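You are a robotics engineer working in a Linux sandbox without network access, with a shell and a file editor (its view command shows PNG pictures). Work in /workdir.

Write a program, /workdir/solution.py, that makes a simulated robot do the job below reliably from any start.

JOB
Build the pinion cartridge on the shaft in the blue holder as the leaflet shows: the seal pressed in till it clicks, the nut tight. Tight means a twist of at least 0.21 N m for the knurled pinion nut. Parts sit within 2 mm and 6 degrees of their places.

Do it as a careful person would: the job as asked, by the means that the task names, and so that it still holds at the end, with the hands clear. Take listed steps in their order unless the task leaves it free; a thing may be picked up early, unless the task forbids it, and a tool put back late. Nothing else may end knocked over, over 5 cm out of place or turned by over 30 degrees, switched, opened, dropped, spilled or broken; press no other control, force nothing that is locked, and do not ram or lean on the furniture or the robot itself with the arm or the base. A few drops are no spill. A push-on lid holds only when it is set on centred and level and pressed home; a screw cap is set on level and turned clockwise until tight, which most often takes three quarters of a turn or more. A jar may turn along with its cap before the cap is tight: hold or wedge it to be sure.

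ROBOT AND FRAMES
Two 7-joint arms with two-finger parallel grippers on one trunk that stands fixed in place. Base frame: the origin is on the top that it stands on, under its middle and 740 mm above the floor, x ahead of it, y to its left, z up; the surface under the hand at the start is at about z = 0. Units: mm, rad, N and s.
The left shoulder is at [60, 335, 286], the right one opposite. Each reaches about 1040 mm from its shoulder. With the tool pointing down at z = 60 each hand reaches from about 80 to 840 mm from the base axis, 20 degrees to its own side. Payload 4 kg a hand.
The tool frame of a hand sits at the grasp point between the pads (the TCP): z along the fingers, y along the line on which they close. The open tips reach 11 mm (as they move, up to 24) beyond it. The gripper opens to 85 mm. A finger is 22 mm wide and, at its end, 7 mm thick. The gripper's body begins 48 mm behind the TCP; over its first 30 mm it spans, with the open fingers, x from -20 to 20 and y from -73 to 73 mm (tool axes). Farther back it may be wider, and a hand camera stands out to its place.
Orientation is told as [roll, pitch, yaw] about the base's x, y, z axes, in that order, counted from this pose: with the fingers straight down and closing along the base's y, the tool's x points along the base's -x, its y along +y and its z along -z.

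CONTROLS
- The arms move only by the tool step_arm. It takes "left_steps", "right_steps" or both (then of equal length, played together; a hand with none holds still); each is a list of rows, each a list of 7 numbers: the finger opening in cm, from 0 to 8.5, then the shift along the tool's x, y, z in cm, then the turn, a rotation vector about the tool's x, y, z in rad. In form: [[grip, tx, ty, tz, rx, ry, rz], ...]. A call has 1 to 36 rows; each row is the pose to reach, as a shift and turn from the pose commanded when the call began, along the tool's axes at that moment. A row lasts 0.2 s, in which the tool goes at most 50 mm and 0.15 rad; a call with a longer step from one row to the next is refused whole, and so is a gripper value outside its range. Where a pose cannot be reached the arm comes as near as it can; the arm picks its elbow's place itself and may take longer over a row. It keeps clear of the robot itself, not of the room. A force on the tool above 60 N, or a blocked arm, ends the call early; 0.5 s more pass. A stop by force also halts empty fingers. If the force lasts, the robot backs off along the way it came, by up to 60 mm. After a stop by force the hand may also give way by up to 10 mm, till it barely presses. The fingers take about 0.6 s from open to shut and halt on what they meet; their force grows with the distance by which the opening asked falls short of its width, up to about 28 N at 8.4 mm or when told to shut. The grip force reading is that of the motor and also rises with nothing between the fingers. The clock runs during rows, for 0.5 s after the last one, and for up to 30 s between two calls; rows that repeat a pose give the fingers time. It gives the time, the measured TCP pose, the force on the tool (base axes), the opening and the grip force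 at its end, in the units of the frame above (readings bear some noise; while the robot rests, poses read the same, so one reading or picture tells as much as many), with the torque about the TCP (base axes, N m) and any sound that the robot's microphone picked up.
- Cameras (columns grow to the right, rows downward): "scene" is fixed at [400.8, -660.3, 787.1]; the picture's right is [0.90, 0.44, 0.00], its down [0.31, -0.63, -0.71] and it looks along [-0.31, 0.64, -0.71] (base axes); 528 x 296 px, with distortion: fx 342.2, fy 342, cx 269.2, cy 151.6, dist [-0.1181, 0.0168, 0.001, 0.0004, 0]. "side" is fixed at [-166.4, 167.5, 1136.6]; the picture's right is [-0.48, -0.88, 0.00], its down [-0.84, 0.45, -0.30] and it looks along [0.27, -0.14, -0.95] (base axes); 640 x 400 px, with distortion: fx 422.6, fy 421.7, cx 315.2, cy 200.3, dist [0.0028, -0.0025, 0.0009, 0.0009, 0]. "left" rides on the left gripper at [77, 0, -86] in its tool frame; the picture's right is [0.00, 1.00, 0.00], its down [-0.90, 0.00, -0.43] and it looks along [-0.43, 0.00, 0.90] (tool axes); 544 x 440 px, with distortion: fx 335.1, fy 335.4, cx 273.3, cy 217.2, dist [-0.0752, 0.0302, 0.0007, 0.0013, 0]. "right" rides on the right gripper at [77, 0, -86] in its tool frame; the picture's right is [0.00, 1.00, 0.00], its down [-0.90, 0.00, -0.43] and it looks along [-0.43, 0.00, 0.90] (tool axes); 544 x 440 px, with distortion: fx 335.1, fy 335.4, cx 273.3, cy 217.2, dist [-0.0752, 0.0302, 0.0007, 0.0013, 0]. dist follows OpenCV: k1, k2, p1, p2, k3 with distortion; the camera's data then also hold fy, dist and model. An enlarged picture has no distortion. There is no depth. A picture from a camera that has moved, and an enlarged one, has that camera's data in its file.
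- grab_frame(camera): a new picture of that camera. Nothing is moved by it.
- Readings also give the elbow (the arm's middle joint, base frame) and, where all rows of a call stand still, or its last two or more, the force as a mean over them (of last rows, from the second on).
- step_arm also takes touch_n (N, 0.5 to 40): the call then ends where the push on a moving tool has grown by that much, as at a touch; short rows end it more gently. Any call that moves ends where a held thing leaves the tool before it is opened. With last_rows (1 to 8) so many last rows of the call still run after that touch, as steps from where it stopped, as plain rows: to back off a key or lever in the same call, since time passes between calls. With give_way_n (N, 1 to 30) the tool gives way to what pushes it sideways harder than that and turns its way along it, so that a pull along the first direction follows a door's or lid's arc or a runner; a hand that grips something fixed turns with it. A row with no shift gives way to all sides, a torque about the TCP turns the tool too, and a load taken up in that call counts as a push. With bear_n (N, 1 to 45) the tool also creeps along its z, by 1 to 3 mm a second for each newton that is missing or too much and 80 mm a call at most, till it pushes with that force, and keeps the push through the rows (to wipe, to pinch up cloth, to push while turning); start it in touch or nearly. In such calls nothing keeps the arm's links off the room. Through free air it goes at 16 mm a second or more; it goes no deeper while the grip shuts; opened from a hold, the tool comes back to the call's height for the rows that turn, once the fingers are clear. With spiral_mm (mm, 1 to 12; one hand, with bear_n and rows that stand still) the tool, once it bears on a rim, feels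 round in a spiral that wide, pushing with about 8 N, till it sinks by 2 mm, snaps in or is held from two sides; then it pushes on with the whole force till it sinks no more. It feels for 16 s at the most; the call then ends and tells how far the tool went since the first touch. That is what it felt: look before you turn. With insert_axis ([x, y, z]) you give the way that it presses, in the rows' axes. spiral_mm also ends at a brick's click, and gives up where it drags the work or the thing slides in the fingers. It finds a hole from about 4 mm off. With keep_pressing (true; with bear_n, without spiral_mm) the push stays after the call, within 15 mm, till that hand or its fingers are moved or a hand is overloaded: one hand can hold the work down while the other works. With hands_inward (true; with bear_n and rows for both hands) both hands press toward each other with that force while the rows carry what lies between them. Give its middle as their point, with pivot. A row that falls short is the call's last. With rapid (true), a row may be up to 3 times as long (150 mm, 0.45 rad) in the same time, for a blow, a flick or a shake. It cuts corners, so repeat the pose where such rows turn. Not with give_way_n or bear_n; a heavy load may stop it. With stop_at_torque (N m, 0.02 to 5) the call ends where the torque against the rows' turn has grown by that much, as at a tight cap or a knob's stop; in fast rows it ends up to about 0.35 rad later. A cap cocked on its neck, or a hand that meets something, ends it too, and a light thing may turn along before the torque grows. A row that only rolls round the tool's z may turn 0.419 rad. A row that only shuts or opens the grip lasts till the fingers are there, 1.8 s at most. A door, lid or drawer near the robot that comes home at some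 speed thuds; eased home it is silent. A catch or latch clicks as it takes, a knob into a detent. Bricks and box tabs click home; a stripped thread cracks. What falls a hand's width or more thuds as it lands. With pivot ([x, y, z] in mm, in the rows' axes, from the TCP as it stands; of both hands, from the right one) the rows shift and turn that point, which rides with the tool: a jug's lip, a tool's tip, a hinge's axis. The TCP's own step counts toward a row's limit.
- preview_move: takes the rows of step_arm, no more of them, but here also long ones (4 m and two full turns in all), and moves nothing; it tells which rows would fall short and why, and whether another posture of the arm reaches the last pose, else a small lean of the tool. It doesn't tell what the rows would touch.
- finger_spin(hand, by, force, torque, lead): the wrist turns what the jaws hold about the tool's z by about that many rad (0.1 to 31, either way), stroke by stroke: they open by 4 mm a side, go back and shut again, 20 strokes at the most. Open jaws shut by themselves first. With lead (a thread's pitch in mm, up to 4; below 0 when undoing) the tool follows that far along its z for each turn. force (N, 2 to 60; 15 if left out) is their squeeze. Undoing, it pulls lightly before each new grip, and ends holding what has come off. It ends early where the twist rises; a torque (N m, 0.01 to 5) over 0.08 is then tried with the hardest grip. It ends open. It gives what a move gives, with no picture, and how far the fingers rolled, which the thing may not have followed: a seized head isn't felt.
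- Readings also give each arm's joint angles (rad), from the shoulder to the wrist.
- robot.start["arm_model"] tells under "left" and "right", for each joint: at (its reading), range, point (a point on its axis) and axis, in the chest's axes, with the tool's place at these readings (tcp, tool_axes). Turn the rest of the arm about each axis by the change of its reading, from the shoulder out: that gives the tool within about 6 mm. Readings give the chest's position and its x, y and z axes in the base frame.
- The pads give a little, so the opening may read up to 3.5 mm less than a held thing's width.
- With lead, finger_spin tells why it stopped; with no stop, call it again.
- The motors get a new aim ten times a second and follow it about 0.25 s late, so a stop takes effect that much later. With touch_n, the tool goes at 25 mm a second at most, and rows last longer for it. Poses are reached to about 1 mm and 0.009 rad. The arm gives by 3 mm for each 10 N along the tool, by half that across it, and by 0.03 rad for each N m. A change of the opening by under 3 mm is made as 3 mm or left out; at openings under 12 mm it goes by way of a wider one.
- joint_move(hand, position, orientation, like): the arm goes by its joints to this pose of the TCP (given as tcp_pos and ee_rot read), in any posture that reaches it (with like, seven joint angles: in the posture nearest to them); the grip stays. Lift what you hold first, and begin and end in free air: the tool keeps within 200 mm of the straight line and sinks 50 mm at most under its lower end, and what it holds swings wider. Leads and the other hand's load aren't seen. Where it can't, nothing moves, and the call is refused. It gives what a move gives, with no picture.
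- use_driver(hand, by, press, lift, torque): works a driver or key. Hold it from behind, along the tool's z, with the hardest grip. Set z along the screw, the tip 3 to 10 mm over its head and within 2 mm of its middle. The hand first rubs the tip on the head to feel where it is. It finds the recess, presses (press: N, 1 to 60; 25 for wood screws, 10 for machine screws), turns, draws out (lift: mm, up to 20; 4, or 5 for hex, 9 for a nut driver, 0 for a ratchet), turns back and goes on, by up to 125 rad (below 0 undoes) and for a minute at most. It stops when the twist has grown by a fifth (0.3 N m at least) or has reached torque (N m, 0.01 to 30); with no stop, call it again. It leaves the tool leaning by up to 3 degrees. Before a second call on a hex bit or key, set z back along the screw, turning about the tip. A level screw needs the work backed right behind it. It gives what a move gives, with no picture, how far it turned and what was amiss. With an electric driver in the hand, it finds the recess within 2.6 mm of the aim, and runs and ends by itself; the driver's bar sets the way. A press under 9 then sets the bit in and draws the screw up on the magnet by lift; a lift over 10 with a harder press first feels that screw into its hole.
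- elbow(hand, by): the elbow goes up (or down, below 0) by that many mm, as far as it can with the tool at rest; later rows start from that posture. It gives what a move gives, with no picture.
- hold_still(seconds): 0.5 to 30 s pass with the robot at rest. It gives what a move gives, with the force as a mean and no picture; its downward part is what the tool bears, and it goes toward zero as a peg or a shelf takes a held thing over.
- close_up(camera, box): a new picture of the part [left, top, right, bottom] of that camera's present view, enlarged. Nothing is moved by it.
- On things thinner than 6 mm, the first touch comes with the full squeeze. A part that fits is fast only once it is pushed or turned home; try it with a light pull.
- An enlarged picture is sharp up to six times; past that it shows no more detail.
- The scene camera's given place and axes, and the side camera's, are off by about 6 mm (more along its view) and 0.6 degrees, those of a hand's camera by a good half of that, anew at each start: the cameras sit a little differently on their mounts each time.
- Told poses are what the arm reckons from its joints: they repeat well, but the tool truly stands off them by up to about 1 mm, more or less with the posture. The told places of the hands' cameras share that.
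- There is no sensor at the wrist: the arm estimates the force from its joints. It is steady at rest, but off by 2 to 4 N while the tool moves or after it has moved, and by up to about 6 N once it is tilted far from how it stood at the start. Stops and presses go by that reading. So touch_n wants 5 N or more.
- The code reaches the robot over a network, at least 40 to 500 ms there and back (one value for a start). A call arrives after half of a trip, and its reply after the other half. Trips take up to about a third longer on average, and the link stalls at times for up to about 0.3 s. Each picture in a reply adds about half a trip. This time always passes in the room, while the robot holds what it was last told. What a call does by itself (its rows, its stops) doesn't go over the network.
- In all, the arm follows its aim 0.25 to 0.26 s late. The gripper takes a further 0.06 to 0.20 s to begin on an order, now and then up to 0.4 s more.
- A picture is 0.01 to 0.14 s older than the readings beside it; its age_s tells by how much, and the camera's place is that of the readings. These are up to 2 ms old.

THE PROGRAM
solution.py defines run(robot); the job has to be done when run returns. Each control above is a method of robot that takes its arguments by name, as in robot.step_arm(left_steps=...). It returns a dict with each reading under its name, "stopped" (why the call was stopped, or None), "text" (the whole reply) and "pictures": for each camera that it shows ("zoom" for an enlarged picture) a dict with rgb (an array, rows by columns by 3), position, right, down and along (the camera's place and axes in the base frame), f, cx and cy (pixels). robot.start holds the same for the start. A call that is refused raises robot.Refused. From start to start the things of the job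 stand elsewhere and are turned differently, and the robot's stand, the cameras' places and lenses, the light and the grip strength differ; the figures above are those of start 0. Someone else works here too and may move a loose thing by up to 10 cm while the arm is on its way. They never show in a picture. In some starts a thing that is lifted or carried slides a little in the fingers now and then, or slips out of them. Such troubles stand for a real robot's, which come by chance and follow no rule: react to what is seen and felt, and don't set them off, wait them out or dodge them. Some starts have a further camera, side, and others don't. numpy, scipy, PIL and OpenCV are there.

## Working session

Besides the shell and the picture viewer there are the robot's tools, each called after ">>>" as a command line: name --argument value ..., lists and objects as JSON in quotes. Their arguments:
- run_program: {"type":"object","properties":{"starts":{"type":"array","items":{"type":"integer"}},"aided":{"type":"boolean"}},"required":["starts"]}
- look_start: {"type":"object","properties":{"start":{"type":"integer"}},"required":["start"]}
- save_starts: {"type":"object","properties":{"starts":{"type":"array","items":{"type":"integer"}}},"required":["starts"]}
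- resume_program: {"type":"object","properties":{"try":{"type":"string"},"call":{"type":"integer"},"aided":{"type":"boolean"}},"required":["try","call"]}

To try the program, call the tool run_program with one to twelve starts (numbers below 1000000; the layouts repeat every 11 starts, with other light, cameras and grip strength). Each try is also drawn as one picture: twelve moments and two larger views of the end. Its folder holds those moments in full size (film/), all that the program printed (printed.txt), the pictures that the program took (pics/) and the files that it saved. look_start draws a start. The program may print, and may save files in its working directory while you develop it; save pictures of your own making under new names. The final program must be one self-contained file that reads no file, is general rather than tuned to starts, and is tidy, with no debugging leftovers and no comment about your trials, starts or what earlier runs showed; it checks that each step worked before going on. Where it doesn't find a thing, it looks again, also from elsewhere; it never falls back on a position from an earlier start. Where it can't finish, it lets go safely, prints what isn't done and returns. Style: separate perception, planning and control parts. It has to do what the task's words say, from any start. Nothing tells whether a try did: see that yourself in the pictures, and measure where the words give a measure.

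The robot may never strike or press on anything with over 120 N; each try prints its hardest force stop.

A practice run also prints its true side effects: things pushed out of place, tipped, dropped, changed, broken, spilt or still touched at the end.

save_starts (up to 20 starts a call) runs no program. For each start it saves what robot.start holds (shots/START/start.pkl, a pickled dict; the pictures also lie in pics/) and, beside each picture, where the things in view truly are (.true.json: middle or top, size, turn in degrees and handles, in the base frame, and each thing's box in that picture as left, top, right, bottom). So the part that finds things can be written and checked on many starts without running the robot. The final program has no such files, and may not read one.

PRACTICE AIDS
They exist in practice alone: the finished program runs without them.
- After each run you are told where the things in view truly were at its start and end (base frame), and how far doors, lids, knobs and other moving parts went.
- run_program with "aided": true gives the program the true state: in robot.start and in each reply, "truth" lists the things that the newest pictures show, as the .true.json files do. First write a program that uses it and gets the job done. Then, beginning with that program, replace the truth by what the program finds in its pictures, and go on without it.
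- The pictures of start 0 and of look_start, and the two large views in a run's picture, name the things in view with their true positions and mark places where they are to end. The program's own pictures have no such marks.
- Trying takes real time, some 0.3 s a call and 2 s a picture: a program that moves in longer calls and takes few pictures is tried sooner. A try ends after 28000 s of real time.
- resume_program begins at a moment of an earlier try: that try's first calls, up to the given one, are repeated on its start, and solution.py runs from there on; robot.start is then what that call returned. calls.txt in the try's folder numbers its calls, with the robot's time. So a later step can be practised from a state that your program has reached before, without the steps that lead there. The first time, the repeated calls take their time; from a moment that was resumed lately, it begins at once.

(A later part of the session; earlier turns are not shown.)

```bash
cd /workdir && ls && cat src/kin.py && cat build.py
```

```text
base.py
build.py
lathe.py
ld.py
m.png
mont.py
pics
runs
shots
solution.py
src
start0
t1.py
t2.py
t3.py
t4.py
t5.py
import numpy as np
from scipy.spatial.transform import Rotation
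HANDS = ('left', 'right')
UP = np.array([0., 0., 1.])
TOOL_DOWN = np.diag([-1., 1., -1.])


def rot(vector):
    return Rotation.from_rotvec(vector).as_matrix()


def rotvec(matrix):
    return Rotation.from_matrix(matrix).as_rotvec()


def from_rpy(angles):
    return Rotation.from_euler('xyz', angles).as_matrix() @ TOOL_DOWN


def to_rpy(axes):
    return Rotation.from_matrix(axes @ TOOL_DOWN.T).as_euler('xyz')


def tool_axes(yaw, lean=0.0):
    """Fingers down, leaning about their closing line; a positive lean lifts the camera's side."""
    return rot([0, 0, yaw]) @ TOOL_DOWN @ rot([0, lean, 0])


def wrap(angle, period=2 * np.pi):
    return (angle + period / 2) % period - period / 2


def unit(vector):
    return vector / np.linalg.norm(vector, axis=-1, keepdims=True)


class Kinematics:
    """One arm as a product of turns about its joint axes; all methods take batches."""

    def __init__(self, model, chest):
        turn, shift = np.eye(3), np.array(chest, float)
        points, axes = [], []
        for axis, point, reading in zip(model['axis'], model['point'], model['at']):
            axis, point = unit(np.array(axis)), np.array(point)
            points.append(turn @ point + shift)
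            axes.append(turn @ axis)
            back = rot(-reading * axis)
            shift, turn = shift + turn @ (point - back @ point), turn @ back
        self.points, self.axes = np.array(points), np.array(axes)
        self.tcp = turn @ model['tcp'] + shift
        self.tool = Rotation.from_matrix(turn @ np.array(model['tool_axes']).T).as_matrix()
        self.low, self.high = np.array(model['range']).T
        self.signs = np.sign(self.axes.sum(1))
        self.cross = np.array([np.cross(np.eye(3), axis) for axis in self.axes])
        self.shoulder = np.append(self.points[0, :2], self.points[1, 2])
        self.upper, self.fore = np.diff(self.points[1::2, 2])
        self.hand = self.tcp[2] - self.points[5, 2]

    def forward(self, q):
        """Joint places (n, 7, 3), joint axes (n, 7, 3), TCP (n, 3) and tool axes (n, 3, 3)."""
        q = np.atleast_2d(q)
        turn, shift = np.tile(np.eye(3), (len(q), 1, 1)), np.zeros((len(q), 3))
        places, axes = np.empty((2, len(q), 7, 3))
        for j, (point, cross) in enumerate(zip(self.points, self.cross)):
            places[:, j], axes[:, j] = turn @ point + shift, turn @ self.axes[j]
            angle = q[:, j, None, None]
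            turn = turn @ (np.eye(3) + np.sin(angle) * cross + (1 - np.cos(angle)) * (cross @ cross))
            shift = places[:, j] - turn @ point
        return places, axes, turn @ self.tcp + shift, turn @ self.tool

    def solve(self, q, tcp, axes, rounds=4):
        """Postures near q for the poses given, and how many mm each one misses by."""
        q = np.array(np.atleast_2d(q))
        for done in range(rounds + 1):
            places, joint_axes, at, turned = self.forward(q)
            twist = np.cross(turned, axes + 0 * turned, axis=1).sum(2) / 2
            error = np.concatenate([tcp - at, 300 * twist], 1)
            if done == rounds:
                return q, np.linalg.norm(error, axis=1)
            jac = np.concatenate([np.cross(joint_axes, at[:, None] - places), 300 * joint_axes], 2)
            gram = jac.transpose(0, 2, 1) @ jac + 25 * np.eye(6)
            q += np.clip((jac @ np.linalg.solve(gram, error[..., None]))[..., 0], -0.4, 0.4)

    def seeds(self, tcp, axes, swivel, flip_shoulder, flip_wrist):
        """Closed-form postures that leave out the small sideways offsets of the links."""
        reach = tcp - self.hand * axes[:, :, 2] - self.shoulder
        length = np.clip(np.linalg.norm(reach, axis=1), 150, self.upper + self.fore - 0.5)
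        along = unit(reach)
        side = unit(np.cross(UP, along))
        out = np.cos(swivel)[:, None] * np.cross(along, side) + np.sin(swivel)[:, None] * side
        lift = np.arccos((self.upper ** 2 + length ** 2 - self.fore ** 2) / (2 * self.upper * length))
        bend = np.arccos((length ** 2 - self.upper ** 2 - self.fore ** 2) / (2 * self.upper * self.fore))
        z = np.cos(lift)[:, None] * along + np.sin(lift)[:, None] * out
        y = np.cross(out, along)
        upper = np.stack([np.cross(y, z), y, z], 2)
        wrist = (upper @ rot(bend[:, None] * [0, 1, 0])).transpose(0, 2, 1) @ axes @ self.tool.T

        def zyz(m, flip):
            sign = 1 - 2 * flip
            return [np.arctan2(sign * m[:, 1, 2], sign * m[:, 0, 2]), sign * np.arccos(np.clip(m[:, 2, 2], -1, 1)),
                    np.arctan2(sign * m[:, 2, 1], -sign * m[:, 2, 0])]
        return np.stack(zyz(upper, flip_shoulder) + [bend] + zyz(wrist, flip_wrist), 1) * self.signs

    def slack(self, q):
        """Angle left to the nearest joint limit."""
        return np.minimum(q - self.low, self.high - q).min(-1)
import sys,re
def build(names,extra=''):
    imports=[];body=[]
    for n in names:
        t=open(f'src/{n}.py').read()
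        lines=t.split('\n'); rest=[]
        for l in lines:
            if re.match(r'from (kin|plan|control|parts|vision|job|dbg) import',l): continue
            if re.match(r'(import|from) \S+',l):
                if l not in imports: imports.append(l)
            else: rest.append(l)
        body.append('\n'.join(rest).strip('\n'))
    return '\n'.join(imports)+'\n\n'+'\n\n\n'.join(body)+'\n'+extra
if __name__=='__main__':
    open('solution.py','w').write(build(sys.argv[1:]))
```

```bash
cd /workdir && cat src/plan.py && cat src/control.py
```

```text
from dataclasses import dataclass
from scipy.sparse.csgraph import dijkstra
from kin import *

# Balls (x, y, z, radius) in the tool frame that enclose the wrist, the gripper's body and its cameras.
HAND_BALLS = np.array([
    (0, 0, -310, 52), (0, 0, -265, 46), (0, 0, -220, 45), (0, 0, -175, 45), (0, 0, -135, 42),
    (0, 0, -105, 38), (0, 0, -72, 24), (64, -30, -148, 24), (64, 0, -148, 26), (64, 30, -148, 24),
    (85, 0, -97, 21), (58, 0, -112, 14), (-38, 0, -100, 27)], float)
# The trunk as upright posts (x, y, radius, bottom, top) and its leaning mast as balls.
TRUNK_POSTS = np.array([(0, 0, 52, 0, 65), (0, 0, 34, 0, 104), (44, 0, 30, 76, 104), (-42, 0, 30, 76, 104),
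                        (-85, 0, 38, 76, 120)], float)
MAST_BALLS = np.vstack([np.linspace((0, 0, 110, 25), (-125, -85, 620, 28), 18), (-110, -100, 740, 85)])
CAMERA_PLACE = np.array([77., 0., -86.])
CAMERA_PITCH = np.radians(25.5)
PAD_HALF_WIDTH = 11.0
NO_POSTS = np.zeros((0, 5))


def tip_reach(opening):
    """How far the finger tips stand out beyond the TCP at this opening."""
    return np.interp(opening, [20, 30, 40, 50, 60, 70, 85], [24.1, 23.6, 22.5, 21.0, 19.0, 16.2, 11.0])


def hand_balls(opening, load=None):
    """The hand with its fingers at this opening, and a load (radius, depth below the tips) if any."""
    half, tip = opening / 2, tip_reach(opening)
    finger = np.array([(0, 26 + half / 2, -62, 24), (0, half + 13, tip - 46, 19)] + [
        (x, half + y, tip - z, r) for x, y, z, r in
        ((-5, 5, 20, 9), (5, 5, 20, 9), (-6.5, 3.5, 6, 6), (6.5, 3.5, 6, 6))])
    balls = [HAND_BALLS, finger, finger * [1, -1, 1, 1]]
    if load is not None:
        radius, depth = load
        balls.append([((radius - 8) * np.cos(a), (radius - 8) * np.sin(a), tip + depth - 6, 10)
                      for a in np.arange(10) * np.pi / 5])
    return np.vstack(balls)


def post_gap(points, posts):
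    """Distance of points (..., 3) from each upright post."""
    across = np.hypot(points[..., None, 0] - posts[:, 0], points[..., None, 1] - posts[:, 1]) - posts[:, 2]
    along = np.maximum(posts[:, 3] - points[..., None, 2], points[..., None, 2] - posts[:, 4])
    return np.hypot(np.maximum(across, 0), np.maximum(along, 0)) + np.minimum(np.maximum(across, along), 0)


def ball_gap(points, balls):
    square = (points ** 2).sum(-1)[..., None] - 2 * points @ balls[:, :3].T + (balls[:, :3] ** 2).sum(1)
    return np.sqrt(np.maximum(square, 0)) - balls[:, 3]


@dataclass
class Stance:
    """A way for one hand to do something: the tool's axes and a posture for each of its waypoints."""
    hand: str
    yaw: float
    lean: float
    points: np.ndarray
    postures: np.ndarray
    cost: float

    @property
    def axes(self):
        return tool_axes(self.yaw, self.lean)


class Planner:
    """Chooses postures and joint paths that keep clear of the robot, the work and the room."""

    def __init__(self, start):
        self.arms = {h: Kinematics(start['arm_model'][h], start['chest position']) for h in HANDS}
        self.posture = {h: np.array(start[h + '_joint angles']) for h in HANDS}
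        self.fixed_posts = np.vstack([TRUNK_POSTS] + [(*k.shoulder[:2], 48, 0, 290) for k in self.arms.values()])
        self.random = np.random.default_rng(0)
        self.things = NO_POSTS
        self.tower = NO_POSTS
        self.strip = np.array([0., 300.])
        self.room = np.array([[-60., -450.], [480., 450.]])
        for hand in HANDS:
            centres, radii = self.balls(hand, self.posture[hand], hand_balls(85))
            self.allow(centres[0, :, :2] - radii[:, None] - 30)
            self.allow(centres[0, :, :2] + radii[:, None] + 30)

    def allow(self, points):
        """Widen the floor area within which the arms may move."""
        points = np.vstack([self.room, points])
        self.room = np.array([points.min(0), points.max(0)])

    def balls(self, hand, q, shape):
        places, _, tcp, axes = self.arms[hand].forward(q)
        share = np.linspace(0, 1, 7)[:, None]
        upper = places[:, 1, None] + share * (places[:, 3] - places[:, 1])[:, None]
        fore = places[:, 3, None] + share[1:-1] * (places[:, 5] - places[:, 3])[:, None]
        tool = tcp[:, None] + shape[:, :3] @ axes.transpose(0, 2, 1)
        radii = np.concatenate([[56, 52, 47, 47, 47, 47, 56, 50, 45, 45, 45, 48], shape[:, 3]])
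        return np.concatenate([upper, fore, tool], 1), radii

    def body(self, hand, q):
        centres, radii = self.balls(hand, q, hand_balls(85))
        return np.column_stack([centres.reshape(-1, 3), np.tile(radii, len(centres))])

    def gap(self, hand, q, shape, posts, others=None, table=False):
        """Least clearance of each posture; others are further balls, such as the other arm."""
        centres, radii = self.balls(hand, q, shape)
        other = self.arms[HANDS[hand == 'left']]
        balls = np.vstack([MAST_BALLS, (*other.shoulder, 58)] + ([] if others is None else [others]))
        gaps = np.minimum(ball_gap(centres, balls).min(-1), (self.room[1] - centres[..., :2]).min(-1))
        gaps = np.minimum(gaps, (centres[..., :2] - self.room[0]).min(-1))
        # The leaflet's stand may rise beyond the parts, on either side of the bench.
        beyond = np.maximum(centres[..., 0] - self.strip[1], self.strip[0] - centres[..., 0])
        gaps = np.minimum(gaps, np.maximum(0.45 * centres[..., 2] - 0.89 * beyond, centres[..., 2] - 270))
        low = slice(7, None)
        gaps[:, low] = np.minimum(gaps[:, low], post_gap(centres[:, low], np.vstack([self.fixed_posts, posts])).min(-1))
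        own = np.linalg.norm(centres[:, 12:, None] - centres[:, None, :5], axis=-1) - radii[:5]
        gaps[:, 12:] = np.minimum(gaps[:, 12:], own.min(-1))
        if table:
            gaps = np.minimum(gaps, centres[..., 2])
        return (gaps - radii).min(1)

    def sees(self, eyes, targets, posts):
        """Whether the lines from the eyes to the targets pass the robot's fixed parts and these posts."""
        line = eyes[:, None] + np.linspace(0, 1, 25)[:, None] * (targets - eyes)[:, None]
        return np.minimum(post_gap(line, np.vstack([self.fixed_posts, posts])).min((1, 2)),
                          ball_gap(line, MAST_BALLS).min((1, 2)))

    def stances(self, hand, yaws, leans, waypoints, shape, posts, penalty=None):
        """Workable stances, cheapest first; waypoints(axes, leans) gives the TCP's path for each turn of the tool."""
        kin = self.arms[hand]
        yaws, leans = (a.ravel() for a in np.meshgrid(yaws, leans))
        axes = rot(yaws[:, None] * UP) @ TOOL_DOWN @ rot(leans[:, None] * [0, 1, 0])
        points = waypoints(axes, leans)
        extra = np.zeros(len(yaws)) if penalty is None else penalty(points, axes, yaws, leans)
        pick, swivel, shoulder, wrist = (a.ravel() for a in np.meshgrid(
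            np.flatnonzero(extra < 100), np.radians([0, -20, 20, -45, 45]), [0, 1], [0, 1]))
        reach = np.linalg.norm(points - kin.hand * axes[:, None, :, 2] - kin.shoulder, axis=-1)
        within = ((reach > 235) & (reach < kin.upper + kin.fore + 5)).all(1)[pick]
        if not within.any():
            return []
        pick, swivel = pick[within], swivel[within]
        q = kin.seeds(points[pick, 0], axes[pick], swivel, shoulder[within], wrist[within])
        keep = kin.slack(q) > -0.03
        pick, q, cost = pick[keep], q[keep, None], (extra[pick] + 1.2 * np.abs(swivel))[keep]
        gap = np.full(len(pick), np.inf)
        for k in range(points.shape[1]):
            if not len(pick):
                return []
            step, miss = kin.solve(q[:, -1], points[pick, k], axes[pick])
            gap = np.minimum(gap, self.gap(hand, step, shape, posts))
            keep = (miss < 0.5) & (kin.slack(step) > 0.03) & (step[:, 3] > 0.25) & (gap > 2)
            q = np.concatenate([q, step[:, None]], 1)[keep]
            pick, cost, gap = pick[keep], cost[keep], gap[keep]
        q = q[:, 1:]
        cost = (cost + 8 * np.maximum(0.25 - kin.slack(q).min(1), 0) + 4 * np.maximum(0.7 - q[:, :, 3].min(1), 0)
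                + 3 * np.maximum(1 - gap / 20, 0) ** 2 + 2 * np.maximum(0.25 - np.abs(q[:, :, 1::4]).min((1, 2)), 0)
                + 0.7 * (q[:, 0, 1] < 0) + 0.7 * (q[:, 0, 5] < 0))
        return [Stance(hand, yaws[pick[i]], leans[pick[i]], points[pick[i]], q[i], cost[i]) for i in np.argsort(cost)]

    @staticmethod
    def travel(a, b):
        change = np.abs(np.asarray(a) - b)
        return 0.3 * change.max(-1) + 0.15 * change.sum(-1)

    def route(self, hand, goal, shape, posts):
        """Postures whose straight joins lead clear from the present posture to the goal, or None."""
        kin, start = self.arms[hand], self.posture[hand]
        idle = HANDS[hand == 'left']
        others = self.body(idle, self.posture[idle])

        def gap(q):
            return self.gap(hand, q, shape, posts, others, table=True)
        ends = np.array([start, goal])
        end_gaps = gap(ends)

        def passes(a, b, margin):
            line = np.linspace(a, b, int(np.abs(a - b).max() / 0.04) + 2)
            away = np.abs(line[:, None] - ends).max(-1)
            return (gap(line) >= np.minimum(margin, (end_gaps - 3 + 60 * away).min(1))).all()
        _, _, tcp, axes = kin.forward(ends)
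        raised = np.vstack([kin.solve(ends, tcp + rise * UP, axes, 6)[0] for rise in (50, 110, 200)])
        for margin, count in ((25, 0), (25, 150), (12, 500)):
            drawn = start + self.random.random((count, 1)) * (goal - start)
            drawn += self.random.normal(0, 1, (count, 7)) * self.random.uniform(0.1, 0.7, (count, 1))
            nodes = np.vstack([raised, drawn])
            nodes = np.vstack([ends, nodes[(kin.slack(nodes) > 0.06) & (nodes[:, 3] > 0.25) & (gap(nodes) > margin)]])
            lengths, checked = self.travel(nodes[:, None], nodes) + 0.2, set()
            for _ in range(400):
                total, before = dijkstra(lengths, indices=0, return_predecessors=True)
                if np.isinf(total[1]):
                    break
                chain = [1]
                while chain[0]:
                    chain.insert(0, before[chain[0]])
                for a, b in zip(chain, chain[1:]):
                    if (a, b) not in checked and not passes(nodes[a], nodes[b], margin):
                        lengths[a, b] = lengths[b, a] = np.inf
                        break
                    checked.add((a, b))
                else:
                    return self.split(hand, nodes[chain])
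        return None

    def split(self, hand, nodes):
        """Cut the joins until the tool stays near the straight line between the ends of each."""
        legs = []
        for a, b in zip(nodes, nodes[1:]):
            tcp = self.arms[hand].forward(np.linspace(a, b, 11))[2]
            bulge = np.linalg.norm(tcp - np.linspace(tcp[0], tcp[-1], 11), axis=1).max()
            direct = bulge < 140 and tcp[:, 2].min() > min(tcp[0, 2], tcp[-1, 2]) - 30
            legs += [b] if direct else self.split(hand, [a, (a + b) / 2, b])
        return legs

    def rests(self, hand, busy):
        """Resting postures of a hand that leave room for the other arm's postures, best first."""
        kin = self.arms[hand]
        others = self.body(HANDS[hand == 'left'], busy)
        shapes = ((0.15, 1.65, 1.34), (-0.1, 1.45, 1.79), (0.35, 1.3, 1.49), (-0.15, 0.9, 1.9), (0.15, 0.4, 0.5))
        now = self.posture[hand]
        q = np.array([now] + [(turn, a, 0, b, 0, c, np.clip(now[6], -2.6, 2.6))
                              for turn in np.radians(np.arange(-160, 161, 20)) for a, b, c in shapes])
        centres, radii = self.balls(hand, q, hand_balls(85))
        apart = (ball_gap(centres[:, 2:], others).min(-1) - radii[2:]).min(1)
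        clear = self.gap(hand, q, hand_balls(85), np.vstack([self.things, self.tower]), table=True)
        clear[0] = np.inf
        cost = self.travel(q, now) + 6 * np.maximum(1 - apart / 110, 0) ** 2 + 0.5 * (np.arange(len(q)) > 0)
        return [q[i] for i in np.argsort(cost) if apart[i] > 12 and clear[i] > 20]
from plan import *


class Trouble(Exception):
    """A step did not work out; the caller may try it another way."""


class Arm:
    """Moves one hand in the base frame and keeps its latest readings."""

    def __init__(self, robot, planner, hand):
        self.robot, self.planner, self.hand = robot, planner, hand
        self.reading = robot.start
        self.aim, self.aim_axes = self.tcp, self.axes
        self.opening = min(self.width, 85.0)
        self.load = None

    @property
    def tcp(self):
        return np.array(self.reading[self.hand + '_tcp_pos'], float)

    @property
    def axes(self):
        return from_rpy(self.reading[self.hand + '_ee_rot'])

    @property
    def width(self):
        return self.reading[self.hand + '_gripper_width']

    @property
    def force(self):
        return np.array(self.reading[self.hand + '_ft_force'], float)

    @property
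    def moment(self):
        return np.array(self.reading[self.hand + '_moment'], float)

    def call(self, control, **arguments):
        try:
            self.reading = getattr(self.robot, control)(**arguments)
        except self.robot.Refused as refusal:
            raise Trouble(f'{control} was refused: {refusal}') from None
        for hand in HANDS:
            self.planner.posture[hand] = np.array(self.reading[hand + '_joint angles'])
        return self.reading['stopped']

    def rows(self, poses):
        back = self.aim_axes.T
        return [[float(v) for v in (self.opening / 10, *(back @ (tcp - self.aim) / 10), *rotvec(back @ axes))]
                for tcp, axes in poses]

    def follow(self, poses, **options):
        """Run through the poses, one a row; returns why it stopped early, or None."""
        stopped = self.call('step_arm', **{self.hand + '_steps': self.rows(poses)}, **options)
        if stopped or 'bear_n' in options or np.linalg.norm(self.tcp - poses[-1][0]) > 3:
            line = poses[-1][0] - self.aim
            line = unit(line) if np.linalg.norm(line) > 0.5 else UP
            reached = self.aim + line * (line @ (self.tcp - self.aim))
            self.aim = reached if np.linalg.norm(reached - self.tcp) < 1.5 else self.tcp
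            if np.linalg.norm(rotvec(self.aim_axes.T @ self.axes)) > 0.015:
                self.aim_axes = self.axes
        else:
            self.aim, self.aim_axes = poses[-1]
        return stopped

    def line(self, tcp, axes=None, speed=150.0, spin=0.6):
        """Poses along the straight line to a pose, at speed mm/s and spin rad/s."""
        turn = np.zeros(3) if axes is None else rotvec(axes @ self.aim_axes.T)
        count = max(np.linalg.norm(tcp - self.aim) / speed, np.linalg.norm(turn) / spin) / 0.2
        count = int(np.clip(np.ceil(count), 1, 36))
        return [(self.aim + (tcp - self.aim) * k / count, rot(turn * k / count) @ self.aim_axes)
                for k in range(1, count + 1)]

    def move(self, tcp, axes=None, speed=150.0, spin=0.6):
        """A straight move through free air."""
        stopped = self.follow(self.line(tcp, axes, speed, spin))
        if stopped or np.linalg.norm(self.tcp - tcp) > 4:
            raise Trouble(f'the {self.hand} hand did not get to its aim: {stopped}')

    def rise(self, height, speed=120.0):
        """Go straight up to this height, or as far as the arm can."""
        if height > self.aim[2] + 1:
            self.follow(self.line(np.append(self.aim[:2], height), speed=speed))

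    def feel(self, tcp, speed=12.0, push=6.0):
        """Go slowly toward a point; returns whether something was touched on the way."""
        return self.follow(self.line(tcp, speed=speed), touch_n=push) is not None

    def grip(self, opening):
        self.opening = float(np.clip(opening, 0, 85))
        self.follow([(self.aim, self.aim_axes)] * 2)

    def swing(self, posture):
        """Go by the joints to this posture."""
        _, _, tcp, axes = self.planner.arms[self.hand].forward(posture)
        stopped = self.call('joint_move', hand=self.hand, position=tcp[0].tolist(),
                            orientation=to_rpy(axes[0]).tolist(), like=posture.tolist())
        self.aim, self.aim_axes = (self.tcp, self.axes) if stopped else (tcp[0], axes[0])
        if stopped or np.linalg.norm(self.tcp - tcp[0]) > 6:
            raise Trouble(f'the {self.hand} arm was stopped on its way: {stopped}')

    def travel(self, posture):
        """Find a clear way to the posture and take it."""
        planner, trouble = self.planner, Trouble(f'no clear way for the {self.hand} arm')
        if np.abs(posture - planner.posture[self.hand]).max() < 0.004:
            return
        legs = planner.route(self.hand, posture, hand_balls(self.width, self.load),
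                             np.vstack([planner.things, planner.tower]))
        if legs is None:
            raise trouble
        for leg in legs:
            self.swing(leg)
```

```bash
cd /workdir && cat base.py ld.py mont.py lathe.py; cat shots/0/*.true.json 2>/dev/null | head -c 3000; ls shots/0 shots/0/pics
```

```text
import numpy as np, cv2, time, re
from scipy.spatial.transform import Rotation as Rot
R0=np.diag([-1.,1.,-1.])
def rpy_to_R(r): return Rot.from_euler('xyz',r).as_matrix()@R0
def R_to_rpy(R): return Rot.from_matrix(R@R0.T).as_euler('xyz')
def Rz(a): return Rot.from_rotvec([0,0,a]).as_matrix()
def Ry(a): return Rot.from_rotvec([0,a,0]).as_matrix()
def down(yaw,tilt=0.): return Rz(yaw)@R0@Ry(tilt)
class Bot:
    def __init__(s,robot):
        s.r=robot; s.st=robot.start; s.grip={h:min(8.5,robot.start[h+'_gripper_width']/10) for h in('left','right')}; s.truth={}
        s.note(robot.start)
    def note(s,r):
        if 'left_tcp_pos' in r: s.st=r
        t=r.get('truth')
        if t:
            for x in (t['things'] if isinstance(t,dict) else t): s.truth[x['name']]=x
        return r
    def pose(s,h): return np.array(s.st[h+'_tcp_pos'],float),rpy_to_R(s.st[h+'_ee_rot'])
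    def rows(s,h,way,grip=None,step=40.,rstep=.13):
        p0,Q0=s.pose(h); g=s.grip[h] if grip is None else grip
        rows=[]; p,Q=p0,Q0
        for p1,Q1 in way:
            p1=np.array(p1,float); rv=Rot.from_matrix(Q.T@Q1).as_rotvec()
            n=int(max(1,np.ceil(np.linalg.norm(p1-p)/step),np.ceil(np.linalg.norm(rv)/rstep)))
            for i in range(1,n+1):
                pp=p+(p1-p)*i/n; QQ=Q@Rot.from_rotvec(rv*i/n).as_matrix()
                rows.append([g,*(Q0.T@(pp-p0)/10),*Rot.from_matrix(Q0.T@QQ).as_rotvec()])
            p,Q=p1,Q1
        return [[float(v) for v in r] for r in rows]
    def go(s,h,way,grip=None,step=40.,rstep=.13,**k):
        rows=s.rows(h,way,grip,step,rstep)
        if grip is not None: s.grip[h]=grip
        r=s.note(s.r.step_arm(**{h+'_steps':rows[:36]},**k))
        if len(rows)>36 and not r['stopped']: return s.go(h,way[-1:],None,step,rstep,**k)
        return r
    def show(s,h,tag=''):
        r=s.st; print(tag,h,r['time_s'],r[h+'_tcp_pos'],r[h+'_ee_rot'],'F',r[h+'_ft_force'],'M',r[h+'_moment'],'w',r[h+'_gripper_width'],r[h+'_grip_force'],'q',r[h+'_joint angles'],r['stopped'])
    def pic(s,c): return s.note(s.r.grab_frame(camera=c))['pictures'][c]
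    def zoom(s,c,box): return s.note(s.r.close_up(camera=c,box=[int(round(b)) for b in box]))['pictures']['zoom']
def project(pic,P):
    P=np.atleast_2d(P)-pic['position']
    x=P@pic['right']; y=P@pic['down']; z=P@pic['along']; x=x/z; y=y/z
    if pic.get('dist') is not None:
        k1,k2,p1,p2,k3=pic['dist']; r2=x*x+y*y; d=1+k1*r2+k2*r2*r2+k3*r2**3
        x,y=x*d+2*p1*x*y+p2*(r2+2*x*x),y*d+p1*(r2+2*y*y)+2*p2*x*y
    return np.stack([pic['f']*x+pic['cx'],pic.get('fy',pic['f'])*y+pic['cy']],-1)
CAM_P=np.array([77.,0,-86.2]); CAM_R=np.array([[0,1,0],[-.9026,0,-.4305],[-.4305,0,.9026]]).T
def look_pose(target,dist,off_vertical,yaw):
    Q=down(yaw,0); Q=Q@Ry(-(np.radians(off_vertical)-np.radians(25.5)))
    c=np.array(target,float)-Q@CAM_R[:,2]*dist
    return c-Q@CAM_P,Q
def zoom_at(b,h,P,half):
    p,Q=b.pose(h); d=(Q@CAM_R).T@(np.array(P)-p-Q@CAM_P)
    u=273.3+335*d[0]/d[2]; v=217.2+335*d[1]/d[2]; r=max(37,335*half/d[2])
    return b.zoom(h,[u-r*1.236,v-r,u+r*1.236,v+r])
import pickle, json, glob, numpy as np, cv2
def load(s):
    d=pickle.load(open(f'shots/{s}/start.pkl','rb'))
    T={}
    for f in glob.glob(f'shots/{s}/pics/*.true.json'):
        for t in json.load(open(f))['things']: T[t['name']]=t
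    return d,T
import cv2, numpy as np
def mont(ims,cols,out='m.png',size=None,labels=None,bgr=False):
    t=[]
    for i,im in enumerate(ims):
        im=np.ascontiguousarray(im if bgr else im[:,:,::-1])
        if size: im=cv2.resize(im,size,interpolation=cv2.INTER_AREA)
        if labels: cv2.putText(im,str(labels[i]),(3,14),0,.45,(0,255,255),1)
        t.append(im)
    while len(t)%cols: t.append(t[0]*0)
    cv2.imwrite(out,np.vstack([np.hstack(t[i:i+cols]) for i in range(0,len(t),cols)]))
import pickle, sys; from mont import *; from ld import *; from base import *
from scipy import ndimage as ndi
def lathe(pic,c,rs,zs,n=180):
    im=cv2.GaussianBlur(pic['rgb'].astype(np.float32),(0,0),.9); im=np.sqrt(im+5)
    gx=cv2.Sobel(im,cv2.CV_32F,1,0)/8; gy=cv2.Sobel(im,cv2.CV_32F,0,1)/8
    a=np.linspace(0,2*np.pi,n,endpoint=False)
    out=np.zeros((len(zs),len(rs)))
    for i,z in enumerate(zs):
        P=np.stack([c[0]+rs[:,None]*np.cos(a),c[1]+rs[:,None]*np.sin(a),np.full((len(rs),n),z)],-1)
        uv=project(pic,P.reshape(-1,3)).reshape(len(rs),n,2).astype(np.float32)
        t=np.roll(uv,-1,1)-np.roll(uv,1,1); t/=np.linalg.norm(t,axis=2,keepdims=True)
        X=cv2.remap(gx,uv[...,0],uv[...,1],cv2.INTER_LINEAR); Y=cv2.remap(gy,uv[...,0],uv[...,1],cv2.INTER_LINEAR)
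        gn=np.linalg.norm(X*t[...,1:]-Y*t[...,:1],axis=2); gt=np.linalg.norm(X*t[...,:1]+Y*t[...,1:],axis=2)
        e=np.clip(gn-3*gt,0,None); out[i]=(e/(e+.12)).mean(1)
    return out
def measure(pic,c,rmax,z0,z1,k=14):
    c=np.array(c[:2],float); v=c-pic['position'][:2]; v/=np.linalg.norm(v); s=np.array([-v[1],v[0]])
    rs=np.arange(4,rmax,.25); zs=np.arange(z0,z1,.5)
    for st,n in((.5,7),(.125,3)):
        ds=np.arange(-n,n+1)*st; sc=[(lathe(pic,c+s*d,rs,zs,90)**4).sum() for d in ds]; c=c+s*ds[np.argmax(sc)]
    rs=np.arange(4,rmax,.1); zs=np.arange(z0,z1,.1); L=lathe(pic,c,rs,zs)
    pk=np.argwhere((L==ndi.maximum_filter(L,(9,7)))); pk=sorted(pk,key=lambda p:-L[p[0],p[1]])[:k]
    return c,[(round(rs[j],1),round(zs[i],1),round(L[i,j],2)) for i,j in pk]
if __name__=='__main__':
    o=pickle.load(open('runs/007_start0/geo1.pkl','rb')); d,T=load(0)
    for (n,ov),pic in o.items():
        if n.startswith('shaft'):
            if n=='shaftlow': continue
            c,pk=measure(pic,(180,-30),18,25,138,22)
        else:
            t=T[n]; c,pk=measure(pic,t['centre'],t['size'][0]/2+2,t['foot_top_z'][0]-6,t['foot_top_z'][1]+6,9)
        print(n,ov,c.round(1),' '.join('(%.1f,%.1f|%.2f)'%p for p in sorted(pk,key=lambda p:-p[1])))
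shots/0:
pics
start.pkl

shots/0/pics:
000_left.json
000_left.png
000_left.true.json
000_right.json
000_right.png
000_right.true.json
000_scene.json
000_scene.png
000_scene.true.json
000_side.json
000_side.png
000_side.true.json
```

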